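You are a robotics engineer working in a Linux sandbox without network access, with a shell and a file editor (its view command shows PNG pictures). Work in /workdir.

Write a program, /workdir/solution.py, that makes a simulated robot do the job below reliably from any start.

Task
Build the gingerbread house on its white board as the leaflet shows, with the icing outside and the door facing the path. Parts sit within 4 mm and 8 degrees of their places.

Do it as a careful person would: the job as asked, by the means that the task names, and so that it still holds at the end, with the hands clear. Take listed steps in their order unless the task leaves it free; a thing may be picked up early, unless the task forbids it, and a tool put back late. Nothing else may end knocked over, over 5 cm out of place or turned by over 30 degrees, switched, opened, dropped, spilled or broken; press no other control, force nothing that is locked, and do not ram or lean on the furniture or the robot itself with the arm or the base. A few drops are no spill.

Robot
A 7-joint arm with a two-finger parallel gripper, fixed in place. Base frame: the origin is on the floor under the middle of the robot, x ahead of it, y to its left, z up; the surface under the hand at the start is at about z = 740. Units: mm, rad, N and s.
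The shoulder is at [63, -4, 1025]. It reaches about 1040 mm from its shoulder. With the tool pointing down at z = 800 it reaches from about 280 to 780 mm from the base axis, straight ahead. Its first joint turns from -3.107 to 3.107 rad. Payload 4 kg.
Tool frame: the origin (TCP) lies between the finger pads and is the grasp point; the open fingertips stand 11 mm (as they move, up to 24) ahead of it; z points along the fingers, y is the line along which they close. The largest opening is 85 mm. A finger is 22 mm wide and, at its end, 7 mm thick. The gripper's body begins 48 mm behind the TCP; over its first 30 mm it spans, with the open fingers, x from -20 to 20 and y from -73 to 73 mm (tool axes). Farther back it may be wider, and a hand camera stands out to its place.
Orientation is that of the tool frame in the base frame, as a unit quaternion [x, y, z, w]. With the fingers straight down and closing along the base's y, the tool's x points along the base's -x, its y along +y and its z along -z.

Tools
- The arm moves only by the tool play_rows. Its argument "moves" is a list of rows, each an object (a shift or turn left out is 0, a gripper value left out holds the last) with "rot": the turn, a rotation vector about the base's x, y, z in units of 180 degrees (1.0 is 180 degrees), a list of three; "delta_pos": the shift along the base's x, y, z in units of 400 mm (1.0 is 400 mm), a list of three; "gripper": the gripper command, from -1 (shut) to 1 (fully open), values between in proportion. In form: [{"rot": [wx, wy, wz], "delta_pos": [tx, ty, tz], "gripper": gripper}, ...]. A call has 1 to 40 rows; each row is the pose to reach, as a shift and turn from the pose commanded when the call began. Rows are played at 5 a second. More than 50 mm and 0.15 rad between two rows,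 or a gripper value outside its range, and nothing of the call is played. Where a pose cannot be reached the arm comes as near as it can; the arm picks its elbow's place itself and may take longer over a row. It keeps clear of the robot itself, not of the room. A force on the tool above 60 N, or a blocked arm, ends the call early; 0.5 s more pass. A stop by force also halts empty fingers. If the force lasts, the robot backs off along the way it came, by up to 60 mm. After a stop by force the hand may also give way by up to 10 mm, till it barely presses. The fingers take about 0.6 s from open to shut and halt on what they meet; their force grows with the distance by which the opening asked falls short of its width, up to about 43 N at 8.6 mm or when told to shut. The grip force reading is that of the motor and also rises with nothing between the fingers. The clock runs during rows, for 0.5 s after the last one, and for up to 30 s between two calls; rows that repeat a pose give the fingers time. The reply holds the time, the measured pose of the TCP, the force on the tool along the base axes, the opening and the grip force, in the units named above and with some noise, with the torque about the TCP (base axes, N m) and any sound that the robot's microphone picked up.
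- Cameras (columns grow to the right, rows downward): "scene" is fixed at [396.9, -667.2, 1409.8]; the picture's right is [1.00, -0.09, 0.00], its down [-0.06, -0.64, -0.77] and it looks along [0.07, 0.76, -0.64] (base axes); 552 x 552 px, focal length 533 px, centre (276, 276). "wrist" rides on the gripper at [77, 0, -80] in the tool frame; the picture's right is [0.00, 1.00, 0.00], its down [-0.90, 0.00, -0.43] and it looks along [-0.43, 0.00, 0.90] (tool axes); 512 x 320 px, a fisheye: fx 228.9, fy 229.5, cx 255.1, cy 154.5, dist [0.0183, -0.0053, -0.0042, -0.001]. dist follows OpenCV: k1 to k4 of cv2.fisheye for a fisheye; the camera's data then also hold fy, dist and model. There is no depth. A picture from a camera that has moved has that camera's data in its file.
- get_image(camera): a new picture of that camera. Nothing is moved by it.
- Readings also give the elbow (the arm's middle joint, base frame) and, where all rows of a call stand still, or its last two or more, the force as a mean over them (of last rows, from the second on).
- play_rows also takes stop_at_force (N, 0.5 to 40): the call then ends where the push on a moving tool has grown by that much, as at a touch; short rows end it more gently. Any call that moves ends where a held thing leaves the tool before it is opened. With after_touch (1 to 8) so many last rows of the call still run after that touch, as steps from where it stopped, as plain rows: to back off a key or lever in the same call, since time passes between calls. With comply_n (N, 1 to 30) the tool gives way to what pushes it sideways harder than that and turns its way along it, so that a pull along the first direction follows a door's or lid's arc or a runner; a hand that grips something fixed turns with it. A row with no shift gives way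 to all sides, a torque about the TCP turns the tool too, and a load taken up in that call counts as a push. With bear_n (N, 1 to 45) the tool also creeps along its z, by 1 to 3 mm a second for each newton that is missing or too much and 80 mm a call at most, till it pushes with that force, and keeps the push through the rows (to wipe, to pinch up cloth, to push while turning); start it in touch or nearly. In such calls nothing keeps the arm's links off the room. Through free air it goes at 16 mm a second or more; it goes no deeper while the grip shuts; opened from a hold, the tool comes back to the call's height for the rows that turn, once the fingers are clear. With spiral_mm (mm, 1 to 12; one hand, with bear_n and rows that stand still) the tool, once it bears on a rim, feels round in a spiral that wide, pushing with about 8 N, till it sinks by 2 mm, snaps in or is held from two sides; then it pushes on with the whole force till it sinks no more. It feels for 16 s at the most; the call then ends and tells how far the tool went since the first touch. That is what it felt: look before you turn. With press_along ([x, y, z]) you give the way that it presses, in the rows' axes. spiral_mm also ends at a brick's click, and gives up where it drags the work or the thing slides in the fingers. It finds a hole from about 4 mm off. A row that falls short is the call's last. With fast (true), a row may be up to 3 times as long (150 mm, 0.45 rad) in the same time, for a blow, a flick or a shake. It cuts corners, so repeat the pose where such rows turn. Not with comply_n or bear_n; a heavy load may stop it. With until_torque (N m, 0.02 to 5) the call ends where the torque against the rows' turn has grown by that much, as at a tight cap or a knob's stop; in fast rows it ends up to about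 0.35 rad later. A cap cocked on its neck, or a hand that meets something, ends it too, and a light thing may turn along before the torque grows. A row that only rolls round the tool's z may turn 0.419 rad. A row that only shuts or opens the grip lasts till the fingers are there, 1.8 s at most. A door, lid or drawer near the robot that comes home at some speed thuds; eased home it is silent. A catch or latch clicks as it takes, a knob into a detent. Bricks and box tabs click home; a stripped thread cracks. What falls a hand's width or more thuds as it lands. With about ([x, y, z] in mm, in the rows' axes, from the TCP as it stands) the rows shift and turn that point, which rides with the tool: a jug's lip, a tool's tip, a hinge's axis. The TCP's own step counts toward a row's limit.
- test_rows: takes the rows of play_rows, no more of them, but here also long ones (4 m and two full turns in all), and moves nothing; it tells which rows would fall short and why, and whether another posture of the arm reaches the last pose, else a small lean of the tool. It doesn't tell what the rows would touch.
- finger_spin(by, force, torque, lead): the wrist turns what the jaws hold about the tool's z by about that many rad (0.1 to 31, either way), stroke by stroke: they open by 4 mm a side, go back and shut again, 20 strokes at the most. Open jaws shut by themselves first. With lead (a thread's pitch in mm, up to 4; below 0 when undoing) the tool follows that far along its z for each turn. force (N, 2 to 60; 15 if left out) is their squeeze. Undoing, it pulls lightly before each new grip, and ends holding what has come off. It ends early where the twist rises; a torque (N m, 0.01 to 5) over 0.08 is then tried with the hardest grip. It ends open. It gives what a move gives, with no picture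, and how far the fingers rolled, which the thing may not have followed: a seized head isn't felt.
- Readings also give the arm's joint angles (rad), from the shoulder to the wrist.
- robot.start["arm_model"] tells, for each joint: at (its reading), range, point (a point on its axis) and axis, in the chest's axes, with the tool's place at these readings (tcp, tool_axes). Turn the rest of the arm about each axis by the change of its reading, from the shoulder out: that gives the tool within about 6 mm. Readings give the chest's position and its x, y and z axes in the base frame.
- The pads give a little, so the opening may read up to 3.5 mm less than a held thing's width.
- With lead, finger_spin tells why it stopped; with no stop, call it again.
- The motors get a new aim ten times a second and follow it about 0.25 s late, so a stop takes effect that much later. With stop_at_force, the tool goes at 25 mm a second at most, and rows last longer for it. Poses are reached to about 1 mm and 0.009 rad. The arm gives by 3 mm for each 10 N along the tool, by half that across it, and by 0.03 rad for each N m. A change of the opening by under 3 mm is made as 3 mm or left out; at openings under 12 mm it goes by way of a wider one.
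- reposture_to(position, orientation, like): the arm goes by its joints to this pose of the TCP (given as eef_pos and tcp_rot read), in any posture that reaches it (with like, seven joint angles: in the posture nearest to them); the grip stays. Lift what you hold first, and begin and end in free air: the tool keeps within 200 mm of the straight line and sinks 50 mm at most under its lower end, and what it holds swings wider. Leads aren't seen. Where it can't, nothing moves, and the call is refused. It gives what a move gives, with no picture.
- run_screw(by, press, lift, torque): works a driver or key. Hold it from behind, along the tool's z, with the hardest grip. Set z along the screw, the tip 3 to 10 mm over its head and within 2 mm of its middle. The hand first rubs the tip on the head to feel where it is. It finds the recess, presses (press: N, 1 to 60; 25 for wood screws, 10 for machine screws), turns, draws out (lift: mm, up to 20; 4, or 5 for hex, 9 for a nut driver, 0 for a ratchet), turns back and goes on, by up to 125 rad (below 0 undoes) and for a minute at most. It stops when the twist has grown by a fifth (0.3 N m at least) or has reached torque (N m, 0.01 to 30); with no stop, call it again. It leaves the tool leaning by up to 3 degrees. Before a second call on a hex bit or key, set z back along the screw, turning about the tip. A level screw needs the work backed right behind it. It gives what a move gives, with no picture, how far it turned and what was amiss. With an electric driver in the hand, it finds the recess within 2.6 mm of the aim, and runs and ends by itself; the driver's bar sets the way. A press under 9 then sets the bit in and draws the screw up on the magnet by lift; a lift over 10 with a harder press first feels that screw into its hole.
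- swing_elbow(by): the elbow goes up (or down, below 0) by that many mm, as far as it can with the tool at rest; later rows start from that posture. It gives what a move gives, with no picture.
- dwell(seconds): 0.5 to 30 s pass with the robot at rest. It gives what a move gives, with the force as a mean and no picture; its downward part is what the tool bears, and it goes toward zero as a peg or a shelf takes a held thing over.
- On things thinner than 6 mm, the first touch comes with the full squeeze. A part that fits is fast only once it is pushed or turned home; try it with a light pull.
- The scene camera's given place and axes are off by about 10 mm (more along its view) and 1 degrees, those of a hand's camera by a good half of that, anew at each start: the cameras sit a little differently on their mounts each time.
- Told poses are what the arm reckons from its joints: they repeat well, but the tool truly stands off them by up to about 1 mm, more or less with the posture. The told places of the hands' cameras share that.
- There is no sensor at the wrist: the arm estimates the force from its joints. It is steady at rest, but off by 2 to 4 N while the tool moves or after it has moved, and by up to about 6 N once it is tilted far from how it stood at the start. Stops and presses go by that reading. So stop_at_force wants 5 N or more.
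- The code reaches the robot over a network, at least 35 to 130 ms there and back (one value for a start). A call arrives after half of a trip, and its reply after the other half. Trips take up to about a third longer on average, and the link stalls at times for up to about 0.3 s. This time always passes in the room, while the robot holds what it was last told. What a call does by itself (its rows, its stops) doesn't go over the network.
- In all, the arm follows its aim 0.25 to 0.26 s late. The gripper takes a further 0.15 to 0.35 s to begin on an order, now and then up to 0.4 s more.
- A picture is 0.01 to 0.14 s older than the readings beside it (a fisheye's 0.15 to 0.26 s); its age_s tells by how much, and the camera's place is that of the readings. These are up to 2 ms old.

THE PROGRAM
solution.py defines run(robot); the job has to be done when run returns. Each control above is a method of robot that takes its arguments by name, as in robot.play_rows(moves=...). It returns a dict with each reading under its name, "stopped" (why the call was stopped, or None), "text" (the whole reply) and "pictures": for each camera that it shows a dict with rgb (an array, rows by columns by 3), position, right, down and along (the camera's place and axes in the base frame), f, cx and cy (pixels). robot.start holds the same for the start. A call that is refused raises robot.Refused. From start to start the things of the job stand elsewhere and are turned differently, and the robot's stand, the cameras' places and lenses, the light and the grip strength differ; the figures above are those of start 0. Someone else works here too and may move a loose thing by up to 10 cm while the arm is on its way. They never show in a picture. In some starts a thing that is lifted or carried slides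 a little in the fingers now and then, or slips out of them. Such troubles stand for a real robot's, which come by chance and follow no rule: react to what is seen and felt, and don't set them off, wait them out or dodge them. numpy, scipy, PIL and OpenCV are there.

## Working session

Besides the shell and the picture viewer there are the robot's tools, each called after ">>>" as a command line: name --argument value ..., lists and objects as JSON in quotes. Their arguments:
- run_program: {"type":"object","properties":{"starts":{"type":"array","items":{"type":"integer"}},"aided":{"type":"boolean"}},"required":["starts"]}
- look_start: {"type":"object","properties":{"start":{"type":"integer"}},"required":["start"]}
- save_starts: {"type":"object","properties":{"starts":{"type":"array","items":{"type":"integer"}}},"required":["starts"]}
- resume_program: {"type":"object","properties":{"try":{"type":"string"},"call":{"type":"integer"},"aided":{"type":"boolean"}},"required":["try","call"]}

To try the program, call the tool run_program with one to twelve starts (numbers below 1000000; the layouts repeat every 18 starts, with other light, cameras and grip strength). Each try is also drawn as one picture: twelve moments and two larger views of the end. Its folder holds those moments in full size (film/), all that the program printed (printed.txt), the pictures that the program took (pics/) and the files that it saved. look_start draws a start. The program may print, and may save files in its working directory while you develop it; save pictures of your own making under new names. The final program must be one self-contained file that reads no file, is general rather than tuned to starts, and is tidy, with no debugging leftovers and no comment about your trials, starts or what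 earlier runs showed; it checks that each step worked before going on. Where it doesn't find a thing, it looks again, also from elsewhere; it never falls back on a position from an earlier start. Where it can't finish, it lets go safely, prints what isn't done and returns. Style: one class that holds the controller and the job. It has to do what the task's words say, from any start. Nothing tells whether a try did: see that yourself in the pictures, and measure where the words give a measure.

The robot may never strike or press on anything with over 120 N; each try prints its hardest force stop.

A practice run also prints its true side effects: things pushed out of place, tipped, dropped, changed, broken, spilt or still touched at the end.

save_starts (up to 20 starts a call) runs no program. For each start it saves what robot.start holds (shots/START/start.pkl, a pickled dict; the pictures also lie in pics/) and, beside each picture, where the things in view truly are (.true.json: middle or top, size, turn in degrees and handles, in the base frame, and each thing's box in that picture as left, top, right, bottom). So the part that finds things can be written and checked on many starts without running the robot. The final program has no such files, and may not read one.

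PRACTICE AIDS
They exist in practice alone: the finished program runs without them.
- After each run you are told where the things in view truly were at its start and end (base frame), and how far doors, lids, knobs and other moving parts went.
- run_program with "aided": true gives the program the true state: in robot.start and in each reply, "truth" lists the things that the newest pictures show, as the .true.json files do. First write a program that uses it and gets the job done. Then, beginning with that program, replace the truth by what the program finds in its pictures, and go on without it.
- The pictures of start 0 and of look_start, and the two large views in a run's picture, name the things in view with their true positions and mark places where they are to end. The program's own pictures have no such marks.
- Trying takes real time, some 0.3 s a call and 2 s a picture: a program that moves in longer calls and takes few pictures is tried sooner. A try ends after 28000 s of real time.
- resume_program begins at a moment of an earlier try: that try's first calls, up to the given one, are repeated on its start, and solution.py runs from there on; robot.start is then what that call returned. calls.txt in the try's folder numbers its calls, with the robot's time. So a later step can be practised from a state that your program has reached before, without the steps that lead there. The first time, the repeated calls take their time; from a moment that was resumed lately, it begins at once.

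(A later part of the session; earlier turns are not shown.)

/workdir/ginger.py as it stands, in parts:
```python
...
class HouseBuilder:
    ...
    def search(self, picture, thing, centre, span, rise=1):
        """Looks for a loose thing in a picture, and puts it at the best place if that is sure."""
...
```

```bash
cd /workdir && cat > ev.py <<'E'
import sys,re,glob
run=int(sys.argv[1])
for s in sys.argv[2:]:
    f=glob.glob(f'runs/{run:03d}_start{s}/dev.txt')[0]
    print('=====',f); cur=''; shown=True
    for l in open(f):
        l=l.rstrip()
        if l.startswith('#'):
            cur=' '.join(l.split()[:4]); shown=False
            continue
        w=l.split()
        if not w: continue
        keep=w[0] in('search','survey','carry','shift','straighten','dropped','TEXT','no','Stopped:','Not','The','Traceback','File') or (w[0]=='choose' and 'True' in l) or not l.startswith(' ')
        if w[0]=='short': keep=True; l=re.sub(r'stopped in row (\d+): the force on the tool changed by as much.*got','touch',l)
        if w[0]=='track':
            m=re.search(r'track (\w+) ([\d.]+) ([\d.]+)',l); keep=float(m[2])<0.62 and float(m[2])>0 or 0<float(m[3])<0.44
        if w[0]=='present':
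            m=re.search(r'([\d.]+) ([\d.]+) \[',l); keep=float(m[1])+float(m[2])<1.3
        if w[0]=='sunk':
            v=[float(x) for x in re.search(r'\[(.*?)\]',l)[1].split()]; keep=v[2]>2.5
        if w[0]=='carry': l=l.split('[')[0]
        if keep:
            print(('' if shown else cur).ljust(26),re.sub(r'\s+',' ',l)[:150]); shown=True
E
python ev.py 19 5 8 12
```

```text
===== runs/019_start5/dev.txt
#0 c2 t=3 find              search board 0.98 0.61 [643.28 145.64 753.97 -0.04 -0.07 32.38]
#1 c4 t=7 find              search board 0.29 0.44 [618.87 -21.54 757.18 0.02 -0.02 24.32]
#2 c6 t=13 find             search board 0.25 0.52 [794.36 503.48 765.78 -0.02 -0.01 108.41]
#3 c7 t=13 find             search board 0.93 0.76 [670.58 133.81 760.83 -0.26 -0.18 32.95]
                            search leaflet 0.65 0.71 [881.73 210.73 737.13 0. 0.03 -93.78]
#5 c11 t=22 find            search board 1.00 0.67 [643.06 145.27 751.5 -0.2 -0.04 32.35]
#9 c21 t=52 survey          search roof 0.84 0.89 [ 495.07 -181.56 754.96 -0.41 -0.32 -63.17]
                            search roof 0.88 0.82 [ 646.79 -133.14 754.19 -0.59 -0.47 -88.08]
                            search tray 0.88 0.78 [ 605.49 -135.43 755.16 -0.03 -0.06 -88.53]
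                            search chimney 0.85 0.96 [803.67 -64.06 739.71 0.01 0. -21.75]
#10 c23 t=61 survey         search rack 0.81 0.67 [613.2 451.31 753.89 -0.03 -0.06 -75.86]
                            survey [0.86 0.88 0.88 0.62 0.84 0.85 0.96] [-4.79 4.23 -9.88 0.28 0.51 -0.58]
                            shift rack [613.27 450.38 754.73 0.16 0.03 -76.07] [578.63 430.38 754.73 0.15 0.08 -96.07] wall 10.58
#14 c37 t=98 release        carry window gable 28.44 
#18 c48 t=114 take          choose window gable [0.39 0.64 0.24 0.57 0.53 0.49 0.44 0.3 0.18] True [-0.41 -0.04 -2.85 -0.01 -0.12 0.17]
#20 c52 t=121 approach      choose window gable [0.45 0.79 0.7 0.53 0.5 0.44 0.48 0.25 0.19] True [-0.23 -0.05 -2.82 0.01 0.24 0.06]
#22 c60 t=133 release       carry wall 3.05 
#30 c84 t=176 release       carry wall 27.70 
#38 c108 t=220 release      carry door gable 16.44 
#45 c131 t=272 release      carry roof 12.40 
#54 c156 t=309 release      carry roof 46.73 
#59 c170 t=337 take         TEXT 171 heard: thud
                            TEXT 171 stopped in row 19: the held thing left the tool; the commanded pose is now the measured one
                            short stopped in row 19: the held thing left the tool; the commanded pose is now the measured one [-1.3 0.3 0.4] [-131.18 -39.8 -90.25 15.75 1.33 -67
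#60 c172 t=342 approach     dropped roof
#61 c175 t=347 recover      present roof 0.20 0.48 [-0.33 -0.41 0.24 0.14 -0.41 -0. ]
#62 c177 t=353 find         search roof 0.88 0.84 [567.94 -75.95 755.65 -0.49 0.1 -15.33]
                            carry roof 41.62 
#67 c189 t=371 take         TEXT 190 heard: thud
                            TEXT 190 stopped in row 28: the held thing left the tool; the commanded pose is now the measured one
                            short stopped in row 28: the held thing left the tool; the commanded pose is now the measured one [-1.8 -0.5 -0.4] [ 11.75 -64.7 -44.1 8.62 5.4 -36.8
#68 c191 t=377 approach     dropped roof
#69 c194 t=382 recover      track board 0.46 0.55 [-0.26 -0.04 -0.35 -0.06 0.02 0.1 ]
#70 c196 t=385 find         search board 0.62 0.59 [640.87 148.35 759.28 -0.08 -0.09 33.07]
                            present roof 0.11 0.43 [ 1.42 0.83 0.26 0.32 -0.28 -0.61]
#71 c198 t=394 find         search roof 0.83 0.71 [546.41 30.1 756.45 -14.7 -4.25 106.36]
                            carry roof 84.35 
#73 c203 t=411 approach     track roof 0.49 0.80 [ 0.1 3.02 -0.43 -2.05 -4.81 1.81]
#74 c205 t=420 find         search roof 0.83 0.83 [546.2 32.13 754.88 -15.27 -3.78 107. ]
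                            carry roof 84.65 
#84 c231 t=463 release      carry chimney 11.99 
#91 c250 t=501 put          short touch [-1.1 1.2 0.3] [-3.46 0.42 11.91 -0.18 -0.28 0.24]
#92 c253 t=507 sink         sunk chimney [ 2.27 0.82 11.7 0.28 -0.4 0.31] [-1.1 1.2 0.3]
                            short touch [1.1 1.9 2.1] [-2.25 0.01 11.92 -0.01 -0.25 -0.21]
#93 c256 t=514 sink         sunk chimney [ 1.14 0.78 11.03 -0.08 0.14 -0.35] [1.1 1.9 2.1]
                            short touch [0. 0.6 2. ] [-2.8 -0.48 10.19 -0.19 0.19 0.21]
#94 c259 t=520 sink         choose roof [0.26 0.26 0.7 ] True [ 1.18 -1.65 5.89 0.83 -0.06 -0.13]
                            sunk chimney [ 0.51 0.81 9.93 -0.23 0.26 0.17] [0. 0.6 2. ]
#96 c265 t=529 put          short touch [0.2 0.7 2.1] [-5.4 -0.07 13.9 -0.12 -0.91 -0.05]
#97 c268 t=535 sink         sunk chimney [ 3.43 -0.07 13.56 0.14 -0.91 -0.32] [0.2 0.7 2.1]
                            short touch [-0.3 0.1 2. ] [-4.95 0.23 13.19 0.1 -0.12 0.26]
#98 c271 t=541 sink         sunk chimney [ 2.87 -0.2 12.95 -0.07 -0.11 0.19] [-0.3 0.1 2. ]
                            short touch [1. 1.4 2.4] [-3.54 0.31 12.75 -0.06 -0.19 -0.27]
#99 c274 t=548 sink         sunk chimney [ 1.94 -0.13 11.85 -0.04 -0.19 -0.62] [1. 1.4 2.4]
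#101 c280 t=557 put         short touch [-0.2 0.2 2. ] [-2.07 -0.27 11.03 -0.11 0.07 -0.35]
#102 c283 t=563 sink        sunk chimney [ 0.18 -0.27 9.81 0.03 -0.1 -0.81] [-0.2 0.2 2. ]
                            short touch [-2.4 -1. 2.4] [-2.38 0.37 10.57 -0.05 0.03 0.27]
#103 c286 t=569 sink        sunk chimney [ 0.45 0.02 9.98 0.07 -0.23 0.18] [-2.4 -1. 2.4]
                            short touch [-2.1 -1.1 3.3] [-3.13 0.74 10.54 -0.16 0.28 -0.28]
#104 c289 t=576 sink        sunk chimney [ 0.26 0.45 9.8 0.25 0.06 -0.14] [-2.1 -1.1 3.3]
#106 c295 t=584 put         short touch [ 0.6 -0.1 2.2] [-4.18 -0.54 13.14 -0.2 -0.34 -0.11]
#107 c298 t=590 sink        sunk chimney [ 2.73 0.57 12.92 0.22 -0.45 -0.42] [ 0.6 -0.1 2.2]
                            short touch [0.8 2. 2.9] [-3.26 0.38 13.31 0.26 -0.11 0.24]
#108 c301 t=597 sink        sunk chimney [ 2.11 0.56 12.32 -0.59 0.2 0.14] [0.8 2. 2.9]
                            short touch [1.4 1.2 2.4] [-4.14 -0.1 11.15 -0.32 0.13 0.06]
#109 c304 t=604 sink        sunk chimney [ 1.38 0.67 11.35 0.19 0.21 0.04] [1.4 1.2 2.4]
#113 c317 t=625 release     straighten roof [ 1.18 -1.65 5.89 0.83 -0.06 -0.13] 13.10
#116 c325 t=643 reach       short touch [-2.8 -1.6 3.2] [-0.85 0.44 6.77 -0.02 0.19 -0.06]
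#117 c331 t=654 release     carry chimney 12.11 
#125 c354 t=696 release     carry tree 4.86 
#132 c374 t=736 put         short touch [-1.1 -0.8 0.5] [-0.05 0.19 8.12 -0.16 -0.02 0.14]
#133 c377 t=740 sink        sunk tree [-0.24 0.76 7.22 0.19 0.05 0. ] [-1.1 -0.8 0.5]
#134 c382 t=750 release     carry tree 11.53 
#138 c394 t=774 take        short None [-1. -0.3 0.5] [ 3.36 21.9 -1.53 -0.03 0.93 -6.9 ]
                            short None [-1.6 0.7 0.6] [-5.53 16.15 42.26 -0.1 0.36 -5.37]
                            short None [-1. 1.4 0.2] [-2.97 11.11 30.78 -0.26 0.22 -4.44]
#139 c399 t=787 approach    short None [-0.7 0.5 0.6] [-216.09 -164.35 -70.25 -7.01 -11.94 -133.29]
                            short None [-0.8 0.5 1.1] [-224.71 -163.93 -67.44 -6.31 -12.43 -137.31]
                            short None [-1.8 -0.3 0.7] [-205.04 -162.34 -66.06 -6.15 -11.08 -129.45]
                            short None [-1.1 0.3 -0.1] [-290.19 -157.99 -153.2 -6.07 -10.71 -125.89]
                            short None [0. 0.3 1.2] [-285.84 -159.7 -152.28 -5.87 -10.26 -124.96]
                            short None [-0.4 1. -0.2] [-281.65 -163.78 -149.69 -5.86 -10.51 -124.22]
                            short None [-0.9 0.9 1.2] [-352.81 23.97 -154.62 -4.42 -17.3 -103.6 ]
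                            short None [-0.4 0.9 -0.1] [-351.19 23.19 -153.54 -4.42 -17.3 -103.6 ]
                            short None [-1.8 -0.1 0.6] [-348.18 19.46 -156.16 -3.47 -17.28 -103.07]
                            short None [-0.6 0.1 0.2] [-164.56 -318.2 -126.61 -4.48 -2.82 -130.99]
                            short None [ 0. -0.1 0.1] [-161.98 -318.11 -124.07 -4.51 -3.19 -130.7 ]
                            short None [-0.7 0. 0.8] [-159.24 -316.75 -126.1 -4.38 -2.65 -130.27]
#140 c412 t=803 find        search board 0.86 0.75 [669.98 134.22 759.78 -0.48 -0.28 33.15]
                            short None [-0.5 1. 1.1] [23.37 43.41 -5.42 0.75 -0.15 1.19]
                            short None [-0.3 0.5 0.5] [22.49 42.84 -5.18 0.75 -0.15 1.19]
                            short None [-0.9 1.3 0.4] [22.38 41.65 -5.44 0.75 -0.15 1.19]
#141 c416 t=813 approach    track board 0.20 0.42 [-2.42 5.08 0.63 -0.02 0.04 -1.53]
                            short None [-0.9 0.8 1.3] [-168.5 -144.75 -53.51 -4.84 -10.91 -127.64]
                            short None [-1.5 1.3 1.5] [-166.84 -146.04 -55.67 -4.14 -11.2 -127.34]
                            short None [-0.9 0.6 0.2] [-166.16 -144.91 -55.45 -4.15 -11.19 -127.35]
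                            short None [-0.2 -0.4 0.2] [-276.66 -178.93 -147.17 -4.38 -11.29 -126.92]
                            short None [ 0.3 0.1 -0.4] [-273.48 -179.47 -146.58 -4.08 -10.83 -126.31]
                            short None [-1. -0.2 0.2] [-270.64 -180.47 -145.16 -4.2 -10.86 -125.85]
                            short None [-0.6 0.8 0.2] [-338.07 3.51 -149.15 -2.49 -16.95 -98.79]
                            short None [-0.8 0.5 -0.4] [-336.38 2.94 -148.03 -2.37 -17. -98.8 ]
                            short None [-1.4 0.6 0.6] [-334.79 0.26 -147.38 -2.21 -16.8 -98.3 ]
                            short None [-0.5 0.2 -0.1] [-130.62 -320.75 -121.07 -3.85 -2.53 -127.61]
                            short None [-0.6 0.3 0.8] [-126.13 -319.9 -120.45 -3.69 -2.63 -127.08]
                            short None [-0.7 0.3 0.2] [-136.28 -327.22 -122.74 -4. -2.77 -132.77]
#142 c429 t=829 find        search board 0.86 0.75 [669.99 134.21 759.75 -0.48 -0.28 33.15]
                            short None [-1.5 -0.9 0.2] [35.19 50.67 4.3 1.11 -0.31 5.27]
                            short None [-0.8 -0.2 -0.4] [35.01 48.23 3.1 1.13 -0.19 4.65]
                            short None [-0.3 -0.2 0.3] [34.72 46.84 3.34 0.96 -0.36 4.38]
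#143 c433 t=838 approach    track board 0.22 0.43 [-2.46 4.51 0.16 -0.07 0.04 -0.3 ]
                            short None [0.2 0.2 1. ] [-152.44 -153.28 -49.5 -3.79 -11.46 -128.05]
                            short None [ 0.1 -0.1 0.3] [-151.11 -154.64 -49.33 -3.76 -11.66 -127.55]
                            short None [-0.2 0.3 0.3] [-148.62 -155.14 -49.55 -3.25 -11.35 -126.99]
                            short None [-0.1 0.1 -0.2] [-262.62 -191.52 -144.82 -3.25 -11.35 -126.99]
                            short None [-0.6 0.2 -0.6] [-260.54 -192.32 -143.18 -3.2 -11.39 -126.59]
                            short None [-1.1 0.2 -0.1] [-258.44 -192.6 -143.84 -3.11 -11.02 -126.11]
                            short None [-0.9 1.4 0. ] [-326.91 -6.62 -146.08 -1.42 -16.89 -96.29]
                            short None [0.1 0.6 1. ] [-324.87 -8.65 -146.15 -1.32 -17.08 -96.04]
                            short None [-0.2 0.4 1. ] [-323.33 -10.34 -145.97 -1.26 -16.97 -95.83]
                            short None [-0.2 1. 0.1] [-117.5 -330.11 -123.15 -3.22 -2.21 -130.95]
                            short None [-0.3 0.6 0.9] [-118.25 -328.43 -122.45 -3.45 -2.36 -131.15]
                            short None [-1.3 -0.1 1.4] [-115.48 -328.62 -122.08 -3.28 -2.45 -130.57]
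#144 c446 t=854 find        search board 0.87 0.75 [669.96 134.28 759.81 -0.48 -0.28 33.16]
                            short None [-1.1 -0.1 1.4] [40.01 55.59 8.61 1.58 -0.91 7.85]
                            short None [-1.2 -0.5 -0.2] [36.38 48.61 8.61 1.98 -1.42 6.31]
                            short None [-0.7 -1.3 -0.7] [36.11 46.67 8.83 1.67 -1.41 5.71]
#145 c450 t=864 approach    track board 0.19 0.43 [-2.5 4.65 1.14 -0.08 -0.02 -0.4 ]
                            short None [-0.7 -1.3 -0.9] [-145.12 -156.98 -48.25 -2.45 -11.05 -126.73]
                            short None [-0.8 0.1 0.1] [-142.9 -157.6 -48.04 -2.45 -11.38 -126.27]
                            short None [-0.6 -0.5 0.8] [-142.24 -156.63 -48.35 -2.44 -11.23 -126.38]
                            short None [0. 0.1 0. ] [-252.61 -196.17 -144.14 -2.17 -10.76 -125.65]
                            short None [-0.4 -0.3 -0.6] [-251.73 -195.73 -144.35 -2.17 -10.76 -125.65]
                            short None [-1.1 -0.9 0.2] [-249.46 -196.9 -142.99 -2.14 -10.96 -125.14]
                            short None [-1.1 -0.4 -0.1] [-321.88 -12.14 -145.85 -0.44 -16.89 -95.34]
                            short None [-1.1 0.7 1.2] [-320.13 -13.44 -144. -0.21 -16.44 -94.99]
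                            short None [-1.2 0.8 0.3] [-318.81 -14.23 -143.29 -0.26 -16.56 -94.98]
                            short None [ 0.1 -0.4 0.2] [-108.76 -330.95 -122.35 -2.77 -2.09 -130.24]
                            short None [-1.1 -0.5 0.3] [-108.2 -330.62 -121.21 -2.77 -2.22 -130.33]
                            short None [-0.5 -0.6 1.1] [-106.21 -329.8 -120.97 -2.74 -2.28 -129.82]
#146 c463 t=880 find        search board 0.87 0.75 [669.98 134.24 759.78 -0.48 -0.28 33.16]
#150 c473 t=904 put         short touch [-0.9 0.1 1.7] [-1. 0.19 6.17 -0.08 -0.2 -0.16]
#151 c476 t=908 sink        sunk tree [-0.4 0.72 5.18 0.16 -0.22 -0.17] [-0.9 0.1 1.7]
                            short touch [-1.4 0.5 1.9] [-0.9 0.22 5.61 -0.07 0.46 0.07]
#152 c479 t=914 sink        sunk tree [0.25 0.73 4.74 0. 0.4 0.26] [-1.4 0.5 1.9]
#153 c482 t=920 sink        sunk tree [-1.11 0.4 4.95 0.08 0.62 -0.11] [-1.2 1. 13.9]
                            short None [-1.6 0.1 0.1] [ 0.28 -1.36 -8.62 0.37 -0.84 0.05]
#155 c488 t=927 put         short touch [-0.1 0.6 1.5] [-1.76 0.54 5.35 -0.02 0.4 -0.04]
#156 c491 t=931 sink        sunk tree [ 0.05 -0.77 5.29 0.12 0.39 -0.07] [-0.1 0.6 1.5]
                            short touch [-1.2 0.4 1.6] [-1.14 0.43 6.16 -0.02 0.53 -0.13]
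#157 c494 t=937 sink        sunk tree [-1. 0.55 4.94 0.11 0.56 -0.31] [-1.2 0.4 1.6]
                            short touch [-0.6 0.5 1.7] [-1.61 -0.07 5.89 0.09 0.48 -0.24]
#158 c497 t=943 sink        sunk tree [-0.43 0.28 4.79 -0.01 0.54 -0.27] [-0.6 0.5 1.7]
#160 c503 t=950 put         short touch [-0.6 0. 0.8] [-1.13 0.21 5.52 -0.05 0.22 0.16]
#161 c506 t=954 sink        sunk tree [-0.39 -0.52 5.16 0.09 0.12 -0.05] [-0.6 0. 0.8]
                            short touch [-1.6 0.1 1.3] [-1.06 0.6 6.24 -0.03 0.14 -0.04]
#162 c509 t=960 sink        sunk tree [-0.25 0.49 5.19 0.13 0.1 -0.18] [-1.6 0.1 1.3]
                            short touch [-2.2 0.3 0.5] [-1.04 0.51 6.09 -0.13 0.25 0.22]
#163 c512 t=966 sink        sunk tree [-0.33 0.51 4.93 0.08 0.35 0.19] [-2.2 0.3 0.5]
#165 c518 t=973 put         short touch [-1.6 0.9 1.2] [-0.57 -0. 5.56 -0.01 0.43 -0.26]
#166 c521 t=977 sink        sunk tree [-0.35 0.41 4.53 0.08 0.4 -0.31] [-1.6 0.9 1.2]
                            short touch [-1.2 1.3 1. ] [-0.47 0.07 5.45 -0.2 0.44 0.25]
#167 c524 t=983 sink        sunk tree [-1.23 0.24 4.69 0.16 0.39 0.13] [-1.2 1.3 1. ]
                            short touch [-0.7 0. 0.8] [-1.84 0.73 5.32 -0.18 0.6 0.2 ]
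#168 c527 t=989 sink        sunk tree [-0.22 0.77 4.6 0.26 0.47 0.11] [-0.7 0. 0.8]
                           Stopped: the tree goes neither into its place nor back.
                            short touch [0.2 0.7 1.6] [-1.71 0.36 10.46 0. -0. -0. ]
< truncated lines 168-185 >
...1 0.73 0.25 0.16] True [ 0.89 -0.16 0.2 -5.8 0.06 -0.05]
#24 c61 t=125 put           choose wall [0.38 0.51 0.61 0.55 0.19 0.13 0.04 0.09 0.03] True [ 1.51 0.35 -5.9 -0.27 0.46 0.12]
                            short touch [-0.4 -0.3 0.5] [0.43 0.27 3.47 0.01 0.1 0.04]
#25 c66 t=134 release       carry wall 28.93 
#33 c89 t=178 release       carry door gable 10.46 
#40 c111 t=228 release      carry roof 0.95 
#49 c136 t=265 release      carry roof 4.29 
#58 c161 t=310 release      carry chimney 10.93 
#66 c185 t=359 release      carry tree 3.56 
#74 c209 t=404 release      carry tree 3.90 
#82 c234 t=460 release      carry stick 17.44 
#89 c254 t=512 put          track board 0.59 0.67 [-0.41 -0.41 -0.08 0.05 -0.01 0.14]
#91 c260 t=520 put          track board 0.59 0.64 [-0.52 -0.22 -0.33 0.04 -0. 0.2 ]
#92 c263 t=524 approach     track board 0.60 0.70 [-0.19 -0.08 -0.22 0.01 -0.03 0.05]
#93 c266 t=528 put          track board 0.59 0.65 [-0.37 -0.21 0.1 0.05 0.02 0.13]
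#95 c272 t=536 put          track board 0.58 0.70 [-0.2 -0.21 0.03 0.05 0.03 0.18]
#99 c286 t=564 release      carry stick 18.29 
#105 c303 t=599 put         track board 0.59 0.73 [-0.64 -0.26 0.02 0.02 0.03 0.13]
#106 c306 t=603 approach    track board 0.61 0.68 [-0.11 0.19 -0.15 -0.02 0.01 -0.06]
#107 c309 t=607 put         track board 0.60 0.65 [-0.15 -0.39 0.33 0.03 0.02 0.17]
#108 c314 t=616 release     track board 0.57 0.73 [ 0.49 0.27 -0.64 -0.09 0.03 -0.2 ]
#109 c317 t=622 recover     carry stick 14.33 
#117 c339 t=657 release     carry stick 27.26 
#123 c356 t=697 approach    track board 0.60 0.69 [-0.63 0.35 -1.04 0.06 0.1 0.22]
#124 c359 t=701 put         track board 0.61 0.71 [-0.07 0.41 0.65 0.03 0.04 -0.21]
#125 c364 t=710 release     track board 0.53 0.78 [-0.18 -0.29 -0.45 0.13 0.1 0.28]
#127 c369 t=719 inspect    The house is built.
===== runs/019_start12/dev.txt
#0 c2 t=3 find              search board 1.00 0.62 [672.73 125.02 765.12 -0.1 -0.06 166.35]
                            search leaflet 0.65 0.65 [838.06 186.92 748.29 -0.01 0.03 -88.43]
#4 c12 t=34 survey          search roof 0.89 0.90 [ 537.72 -130.65 756.34 -0.64 0.05 -86.74]
                            search roof 0.89 0.82 [ 662.24 -123.88 757.01 -0.78 -0.45 -87.38]
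                            search tray 0.88 0.77 [ 622.82 -125.78 756.08 0.01 -0.06 -87.46]
                            search chimney 0.95 0.91 [ 831.76 -90.57 739.88 -0.01 0. -163.57]
#5 c14 t=43 survey          search rack 0.84 0.67 [582.88 431.39 754.82 -0.08 -0.03 -83.28]
                            survey [0.86 0.89 0.89 0.78 0.87 0.82 0.93] [ 5.55 -1.26 7.22 -0.41 -0.45 -0.41]
                            shift rack [583.28 431.58 755.19 -0.03 -0.03 -83.7 ] [ 548.63 411.58 755.19 -0.02 -0.04 -103.7 ] wall 0.58
#9 c28 t=81 release         carry window gable 14.84 
#10 c32 t=97 approach       track rack 0.60 0.72 [-0.32 -0.03 1.48 -0.34 0.09 -0.01]
#11 c34 t=100 approach      track rack 0.58 0.74 [-0.68 -0.23 0.17 -0.19 0.05 0.15]
#17 c52 t=131 release       carry wall 0.80 
#21 c63 t=151 take          TEXT 64 heard: thud
                            TEXT 64 stopped in row 19: the held thing left the tool; the commanded pose is now the measured one
                            short stopped in row 19: the held thing left the tool; the commanded pose is now the measured one [0. 0.5 0.4] [ 0.18 -0.17 -0.07 0.05 0.16 -0.19]
#22 c65 t=156 approach      dropped wall
#23 c68 t=161 recover       choose window gable [0.21 0.21 0.51 0.08] True [ 0.44 -0.03 0.09 7.69 0.05 -0.01]
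                            present wall 0.49 0.61 [ 0.03 0.16 0.04 -0.16 -0.03 0.06]
                            straighten window gable [ 0.44 -0.03 0.09 7.69 0.05 -0.01] 0.24
#27 c81 t=188 release       present window gable 0.41 0.82 [-0.2 -0.54 -0.06 -0.25 -0.03 0.16]
                            carry wall 56.50 
#31 c92 t=209 take          no route [545.02 379.43 851.31 178.9 -9.68 78.84] [ 736.57 133.87 863.16 179.79 -9.46 -103.53]
#33 c95 t=214 find          track roof 0.96 0.25 [-2.38 -1.18 0.99 -1.12 0.53 -0.67]
                            track tray 0.98 0.39 [-0.05 0.35 -0.03 -0. -0.01 -0.12]
                            search board 0.87 0.52 [681.77 124.7 759.26 0.03 0.03 166.82]
                            no route [ 590.15 283.34 1012.71 -179.79 14.79 119.56] [ 737.08 133.79 862.65 179.87 -9.49 -103.22]
#35 c98 t=218 find          track roof 0.96 0.26 [-2.57 -0.9 0.6 -1.53 0.51 -0.51]
                            track tray 1.00 0.41 [-0.09 0.44 -0.14 -0. -0. -0.06]
                            search board 0.82 0.53 [681.69 124.93 759.45 0.03 0.04 166.74]
                            no route [ 588.45 286.34 1012.66 179.71 14.94 119.92] [ 737.13 133.92 862.8 179.92 -9.49 -103.48]
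#37 c101 t=222 find         track roof 0.95 0.41 [-4.34 -1.32 1.63 -1.13 1.01 -0.57]
                            track tray 1.00 0.41 [ 0.08 -0.22 -0.13 -0. 0. -0.01]
                            search board 0.83 0.54 [681.44 125.01 759.66 0.02 0.04 166.8 ]
                            no route [ 588.31 286.25 1012.64 -179.67 15.29 120.08] [ 736.81 134.08 862.92 180. -9.56 -103.4 ]
#39 c104 t=227 find         track roof 0.96 0.27 [-1.38 -0.28 0.82 -0.37 -0.29 0.16]
                            track tray 1.00 0.42 [-0.65 0.09 -0.06 -0.01 -0. 0.09]
                            search board 0.82 0.54 [681.49 124.81 759.31 0.03 0.03 166.72]
#43 c116 t=247 release      carry wall 55.66 
#46 c125 t=259 take         no route [544.58 378.81 851.28 179.16 -9.97 78.58] [ 736.76 134.38 861.86 -179.92 -10.17 -103.34]
#48 c128 t=264 find         track roof 0.94 0.40 [-2.62 -0.18 0.67 -0.41 0.41 0.36]
                            track tray 1.00 0.41 [-0.36 -0.18 -0.05 -0. 0. -0.12]
                            search board 0.84 0.56 [681.41 125.14 759.55 0.02 0.03 166.77]
                            no route [ 590.16 283.27 1012.77 179.96 15.07 119.82] [ 736.51 134.96 862.2 -179.88 -10.18 -103.23]
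#50 c131 t=268 find         track roof 0.93 0.28 [-0.93 -0.01 1.89 -0.51 -0.72 -0.32]
                            track tray 0.97 0.41 [ 0.46 0.32 -0.01 -0. 0. 0.02]
                            search board 0.82 0.55 [681.72 124.77 759.47 0.03 0.05 166.77]
                            no route [ 588.85 285.97 1012.76 179.97 15.06 119.82] [ 737.15 134.42 862.09 -179.93 -10.19 -103.51]
#52 c134 t=273 find         track roof 0.94 0.30 [-1.25 0.14 1.62 0.15 -0.42 -0. ]
                            track tray 1.00 0.43 [-0.1 0.04 -0.03 -0. 0. -0.09]
                            search board 0.82 0.57 [681.78 124.99 759.62 0.02 0.05 166.85]
                            no route [ 588.7 286.1 1012.48 179.95 15.07 120.32] [ 737.16 134.7 862.11 -179.88 -10.23 -103.41]
#54 c137 t=277 find         track roof 0.91 0.29 [-0.64 0.28 1.18 -0.21 -0.52 -0.06]
                            track tray 1.00 0.43 [-0.39 0.01 -0.01 -0. -0. 0.22]
                            search board 0.84 0.53 [681.54 125.17 759.5 0.03 0.04 166.78]
#58 c149 t=298 release      carry wall 55.55 
#61 c158 t=310 take         no route [544.92 378.87 850.93 179.99 -9.92 78.57] [ 736.62 135.13 862.1 -179.78 -10.2 -103.3 ]
#63 c161 t=315 find         track roof 0.91 0.29 [-1.25 0.09 0.89 -0.21 -0.02 0.13]
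                            track tray 1.00 0.41 [-0.02 -0.01 0.01 -0. -0. -0.11]
                            search board 0.84 0.55 [681.52 125.12 759.56 0.02 0.06 166.82]
#66 c172 t=346 release      carry door gable 7.14 
#74 c196 t=397 release      carry roof 9.51 
#83 c221 t=436 release      carry roof 58.95 
#91 c242 t=479 put          choose roof [0. 0. 0.8] True [-0. -0.39 4.55 -4.33 0.08 -0.01]
#92 c247 t=488 release      straighten roof [-0. -0.39 4.55 -4.33 0.08 -0.01] 6.29
#93 c251 t=501 approach     track board 0.56 0.67 [-1.96 0.62 -0.9 0.18 0.32 0.59]
#94 c253 t=506 find         search board 0.75 0.70 [682.83 122.89 756.92 0.29 0.02 166.21]
                            straighten roof [-0. -0.39 4.55 -4.33 0.08 -0.01] 6.30
#96 c257 t=518 approach     track board 0.53 0.64 [-0.22 0.34 -0.08 0.13 0.34 0.34]
#97 c259 t=523 find         search board 0.73 0.69 [683.03 122.52 757.05 0.25 0.02 166.18]
                            straighten roof [-0. -0.39 4.55 -4.33 0.08 -0.01] 6.30
#98 c261 t=532 approach     track board 0.61 0.65 [-0.31 -0.68 -0.19 0.1 0.17 0.09]
#99 c263 t=535 approach     track board 0.55 0.62 [-0.56 0.03 0.02 0.09 0.38 0.21]
#100 c265 t=540 find        search board 0.69 0.70 [682.77 122.98 756.88 0.23 0.04 166.2 ]
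                            straighten roof [-0. -0.39 4.55 -4.33 0.08 -0.01] 6.29
#102 c269 t=552 approach    track board 0.53 0.65 [ 0.04 0.01 -0.15 0.08 0.37 0.08]
#103 c271 t=557 find        search board 0.72 0.73 [682.64 123.69 757.15 0.22 0.02 166.4 ]
                            straighten roof [-0. -0.39 4.55 -4.33 0.08 -0.01] 6.30
#105 c275 t=568 approach    track board 0.53 0.63 [-0.51 0.26 -0.06 0.08 0.39 0.17]
#106 c277 t=574 find        search board 0.71 0.70 [682.98 122.49 756.84 0.28 0.02 166.14]
                            straighten roof [-0. -0.39 4.55 -4.33 0.08 -0.01] 6.30
#107 c279 t=583 approach    track board 0.61 0.66 [-0.53 -0.56 0.1 0.1 0.18 0.01]
#108 c281 t=585 approach    track board 0.50 0.65 [-0.4 -0.16 0.05 0.07 0.35 0.26]
#109 c283 t=591 find        search board 0.74 0.71 [682.8 123.36 757.09 0.21 0.03 166.37]
                            carry chimney 15.75 
#117 c305 t=634 release     straighten roof [-0. -0.39 4.55 -4.33 0.08 -0.01] 6.30
#119 c311 t=654 approach    track board 0.45 0.64 [ 0.05 0.74 -0.41 0.25 0.39 0.16]
#120 c313 t=659 find        search board 0.73 0.73 [682.15 123.6 758.21 0.09 -0. 166.39]
                            straighten roof [-0. -0.39 4.55 -4.33 0.08 -0.01] 6.30
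#121 c315 t=669 approach    track board 0.59 0.73 [-1.05 -0.53 -1.34 -0.03 -0.03 0.11]
#122 c317 t=674 find        search board 0.74 0.76 [682.09 123.26 758.15 0.1 -0.01 166.26]
                            straighten roof [-0. -0.39 4.55 -4.33 0.08 -0.01] 6.30
#123 c319 t=683 approach    track board 0.61 0.73 [-0.7 -0.83 -1.04 -0.05 -0.01 0.31]
#124 c321 t=686 approach    track board 0.51 0.64 [-0.71 0.16 -0.46 0.38 0.31 0.51]
#125 c323 t=692 find        search board 0.74 0.72 [682.14 123.67 758. 0.11 -0.02 166.36]
                            straighten roof [-0. -0.39 4.55 -4.33 0.08 -0.01] 6.30
#126 c325 t=701 approach    track board 0.59 0.72 [-1.17 -0.7 -1.08 -0.04 0.02 0.1 ]
#127 c327 t=706 find        search board 0.72 0.74 [682.41 123.45 758.2 0.07 -0.02 166.33]
                            straighten roof [-0. -0.39 4.55 -4.33 0.08 -0.01] 6.30
#128 c329 t=714 approach    track board 0.59 0.72 [-0.68 -0.74 -1.25 -0.05 -0.04 0.22]
#129 c331 t=719 find        search board 0.72 0.74 [682.37 123.72 758.45 0.08 -0.02 166.31]
                            straighten roof [-0. -0.39 4.55 -4.33 0.08 -0.01] 6.30
#131 c335 t=730 approach    track board 0.50 0.64 [-0.76 0.2 -0.4 0.37 0.3 0.52]
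#132 c337 t=736 find        search board 0.72 0.73 [682.18 123.5 758.08 0.11 0.02 166.17]
                            carry tree 1.70 
#137 c350 t=766 approach    choose roof [0.52 0.77 0.71] True [ 0.12 0.36 -3.1 5.46 -0.43 0.13]
#138 c353 t=769 put         short touch [ 0.3 0.5 -0.2] [ 0.26 0.31 7.72 -0.15 0.08 0.3 ]
#139 c356 t=773 sink        sunk tree [ 0.19 -0.51 6.74 -0.21 -0.05 0.29] [ 0.3 0.5 -0.2]
#140 c361 t=783 release     carry tree 20.92 
#147 c379 t=817 put         track board 0.89 0.43 [ 0.25 0.23 -0.13 0.01 -0.01 0.16]
#148 c384 t=826 release     carry stick 11.20 
#154 c400 t=861 approach    track board 0.55 0.68 [-0.57 -0.76 0.31 0.03 0.24 0.5 ]
#155 c402 t=867 find        search board 0.80 0.55 [681.01 125.33 760.03 0.15 -0.03 166.29]
#156 c404 t=878 approach    no route [ 655.22 209.67 1010.92 -179.3 10.72 76.83] [ 666.63 214.29 861.15 -179.54 10.71 76.46]
#157 c405 t=878 approach    no route [ 655.24 209.67 1011.01 -179.31 10.71 76.83] [ 588.26 286.88 1012.66 180. 15. 120. ]
                            no route [ 655.24 209.67 1011.01 -179.31 10.71 76.83] [ 476.85 283.31 1082.66 180. 15. 120. ]
                            no route [ 655.24 209.67 1011.01 -179.31 10.71 76.83] [ 600. 16.31 1082.66 180. 15. 90. ]
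                            no route [ 655.24 209.67 1011.01 -179.31 10.71 76.83] [ 346.69 503.15 1082.66 180. 15. 150. ]
#158 c406 t=878 find        search board 0.86 0.73 [669.18 106.59 760. 0.12 0.07 164.73]
                            no route [ 655.24 209.67 1011.01 -179.31 10.71 76.83] [ 656.33 196.21 861. -179.86 10.78 74.76]
#159 c407 t=878 approach    track board 0.38 0.52 [-7.55 -6.66 0. -0.06 -0.21 1.61]
                            no route [ 655.24 209.67 1010.92 -179.31 10.72 76.83] [ 575.9 268.16 1012.66 180. 15. 120. ]
                            no route [ 655.24 209.67 1010.92 -179.31 10.72 76.83] [ 476.85 283.31 1082.66 180. 15. 120. ]
                            no route [ 655.24 209.67 1010.92 -179.31 10.72 76.83] [ 600. 16.31 1082.66 180. 15. 90. ]
                            no route [ 655.24 209.67 1010.92 -179.31 10.72 76.83] [ 346.69 503.15 1082.66 180. 15. 150. ]
#160 c408 t=878 find        search board 0.86 0.73 [669.17 106.6 760.02 0.12 0.07 164.73]
                            no route [ 655.24 209.67 1010.92 -179.31 10.72 76.83] [ 656.33 196.24 861.03 -179.85 10.82 74.76]
#161 c409 t=878 approach    track board 0.38 0.51 [-7.58 -6.59 0.05 -0.05 -0.21 1.64]
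                            no route [ 655.24 209.67 1010.92 -179.31 10.72 76.84] [ 575.89 268.17 1012.66 180. 15. 120. ]
                            no route [ 655.24 209.67 1010.92 -179.31 10.72 76.84] [ 476.85 283.31 1082.66 180. 15. 120. ]
                            no route [ 655.24 209.67 1010.92 -179.31 10.72 76.84] [ 600. 16.31 1082.66 180. 15. 90. ]
                            no route [ 655.24 209.67 1010.92 -179.31 10.72 76.84] [ 346.69 503.15 1082.66 180. 15. 150. ]
#162 c410 t=878 find        search board 0.86 0.73 [669.19 106.54 759.97 0.12 0.07 164.73]
                            no route [ 655.24 209.67 1010.92 -179.31 10.72 76.84] [ 749.63 -176.13 856.43 -179.7 10.59 123. ]
#163 c411 t=878 approach    track tray 0.56 0.53 [ 0.47 -0.63 -0.16 0.02 -0. 0.07]
                            no route [ 655.24 209.67 1010.92 -179.31 10.72 76.84] [ 622.57 60.86 1012.66 180. 15. 90. ]
                            no route [ 655.24 209.67 1010.92 -179.31 10.72 76.84] [ 476.85 283.31 1082.66 180. 15. 120. ]
                            no route [ 655.24 209.67 1010.92 -179.31 10.72 76.84] [ 600. 16.31 1082.66 180. 15. 90. ]
                            no route [ 655.24 209.67 1010.92 -179.31 10.72 76.84] [ 346.69 503.15 1082.66 180. 15. 150. ]
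#164 c412 t=878 find        search tray 0.50 0.52 [ 540.98 -105.89 746.94 -0.01 0.01 -178.28]
                           Stopped: the tray is nowhere to be seen.
                            short touch [ 0.5 -1.9 -1.8] [ 2.11 -0.37 16.41 0.12 -0.04 -0.07]
                           Not done: stick, stick.
```

```bash
cd /workdir && sed -n '/^#17 /,/^#30 /p' runs/019_start12/dev.txt | cut -c1-170; sed -n 60,68p runs/019_start12/calls.txt | cut -c1-400; python dbg.py 19 12 21,22,23,27 no
```

```text
#17 c52 t=131 release wrist real=147 q=[ 0.2  1.   0.3  0.8 -0.3  1.6 -0.2]
   track board 0.95 0.72 [-0.4  -0.53 -0.06  0.06  0.01  0.1 ]
   choose window gable [0.88] False [-0.2  -0.78 -0.   -0.41 -0.13  0.35]
   present window gable 0.54 0.88 [-0.2  -0.78 -0.   -0.41 -0.13  0.35]
   carry wall 0.80 [ -0.   0.  62. 180.   0. 180.]
#18 c55 t=141 approach wrist real=155 q=[ 0.8  0.8 -0.   1.   0.   1.3  0.6]
   track rack 0.66 0.67 [ 0.25  0.03 -1.25 -0.01  0.04 -0.39]
#19 c57 t=143 approach wrist real=157 q=[ 0.8  0.9 -0.   1.1  0.   1.1  0.6]
   track rack 0.67 0.63 [-0.01  0.31  0.19  0.    0.03  0.25]
   choose wall [0.73] False [ 0.03  0.68  0.02  0.75 -0.05 -0.81]
#20 c60 t=147 reach wrist real=161 q=[ 0.8  0.9 -0.   1.2  0.   1.   0.6]
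   track rack 0.65 0.65 [-0.05 -0.4   0.26 -0.13  0.16 -0.02]
   gripped wall 6.80 33.00 [ 0.21 -0.41  1.01 -0.82 -0.19  0.9 ]
#21 c63 t=151 take wrist real=168 q=[ 0.8  0.9 -0.   1.2  0.   1.1  0.6]
     TRUTH wall [494.0, 425.0, 811.0] -102.0 1 mine-true [-0.8 -0.5 -1.4]
   choose wall [0.76] False [ 0.08 -0.16  0.11 -0.27  0.32 -0.06]
   TEXT 64 heard: thud
   TEXT 64 stopped in row 19: the held thing left the tool; the commanded pose is now the measured one
   short stopped in row 19: the held thing left the tool; the commanded pose is now the measured one [0.  0.5 0.4] [ 0.18 -0.17 -0.07  0.05  0.16 -0.19]
#22 c65 t=156 approach wrist real=175 q=[ 0.2  0.7  0.   1.1 -0.   1.3  1.1]
     TRUTH window gable [664.0, 48.0, 811.0] -14.0 7 mine-true [ 0.5  7.3 -1.4]
     TRUTH wall [628.0, 119.0, 793.0] -105.0 8 mine-true [ -0.    5.1 117.6]
   dropped wall
#23 c68 t=161 recover wrist real=180 q=[ 0.6  0.8 -0.   1.   0.3  1.5  1.2]
     TRUTH wall [628.0, 119.0, 793.0] -105.0 8 mine-true [-1.2  0.5 -7.2]
   choose window gable [0.21 0.21 0.51 0.08] True [ 0.44 -0.03  0.09  7.69  0.05 -0.01]
   track board 0.78 0.64 [ 0.03 -0.42  0.3   0.11  0.18  0.21]
   choose wall [0.39 0.39 0.47 0.29] False [ 0.03  0.16  0.04 -0.16 -0.03  0.06]
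   present wall 0.49 0.61 [ 0.03  0.16  0.04 -0.16 -0.03  0.06]
   straighten window gable [ 0.44 -0.03  0.09  7.69  0.05 -0.01] 0.24
#24 c71 t=173 approach wrist real=190 q=[ 0.1  0.8  0.3  1.1 -0.4  1.3 -0. ]
   choose wall [0.34 0.34 0.48 0.21] False [ 0.28 -0.29 -0.    0.39  0.04 -0.14]
   track board 0.83 0.69 [ 0.16  0.25  0.04  0.1  -0.03 -0.28]
#25 c73 t=175 approach wrist real=192 q=[ 0.1  0.8  0.3  1.2 -0.4  1.2 -0. ]
   track board 0.79 0.66 [-0.09  0.34  0.07 -0.01 -0.02 -0.01]
   choose window gable [0.68] False [-0.08  0.8  -0.03  0.46 -0.06 -0.22]
#26 c76 t=179 reach wrist real=196 q=[ 0.1  0.8  0.3  1.2 -0.4  1.1 -0. ]
   track board 0.78 0.68 [-0.04  0.36  0.48  0.12 -0.01 -0.  ]
   gripped window gable 6.80 32.50 [-0.   -0.44 -0.06  0.24  0.08  0.3 ]
#27 c81 t=188 release wrist real=208 q=[ 0.2  0.8  0.4  1.1 -0.3  1.3 -0.2]
     TRUTH wall [629.0, 124.0, 794.0] -104.0 8 mine-true [-2.4 -4.7 -7.3]
   choose wall [0.37 0.37 0.26 0.19] False [-0.56 -0.24  0.11 -0.42 -0.07 -0.16]
   track board 0.84 0.74 [-0.04 -0.74 -0.51 -0.07 -0.09  0.08]
   choose window gable [0.75] False [-0.2  -0.54 -0.06 -0.25 -0.03  0.16]
   present window gable 0.41 0.82 [-0.2  -0.54 -0.06 -0.25 -0.03  0.16]
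   carry wall 56.50 [ 35.08   0.    68.82 180.   -10.   180.  ]
#28 c84 t=198 approach wrist real=217 q=[ 0.6  0.7 -0.1  1.2 -0.1  1.1  0.8]
   track rack 0.68 0.67 [-0.37  0.59 -0.51  0.17 -0.06 -0.31]
#29 c86 t=201 approach wrist real=219 q=[ 0.6  0.8 -0.1  1.3 -0.1  0.9  0.8]
   track rack 0.67 0.68 [ 0.15  0.3  -0.    0.05 -0.    0.01]
   choose wall [0.76] False [ 0.06  0.77  0.03  0.74 -0.01 -0.28]
#30 c89 t=205 reach wrist real=223 q=[ 0.6  0.8 -0.1  1.3 -0.1  0.8  0.8]
60 147.0 s get_image
61 149.5 s play_rows
62 151.2 s play_rows
63 151.3 s get_image
64 155.6 s play_rows
65 155.7 s get_image
66 157.9 s play_rows
67 161.0 s play_rows
68 161.1 s get_image
```

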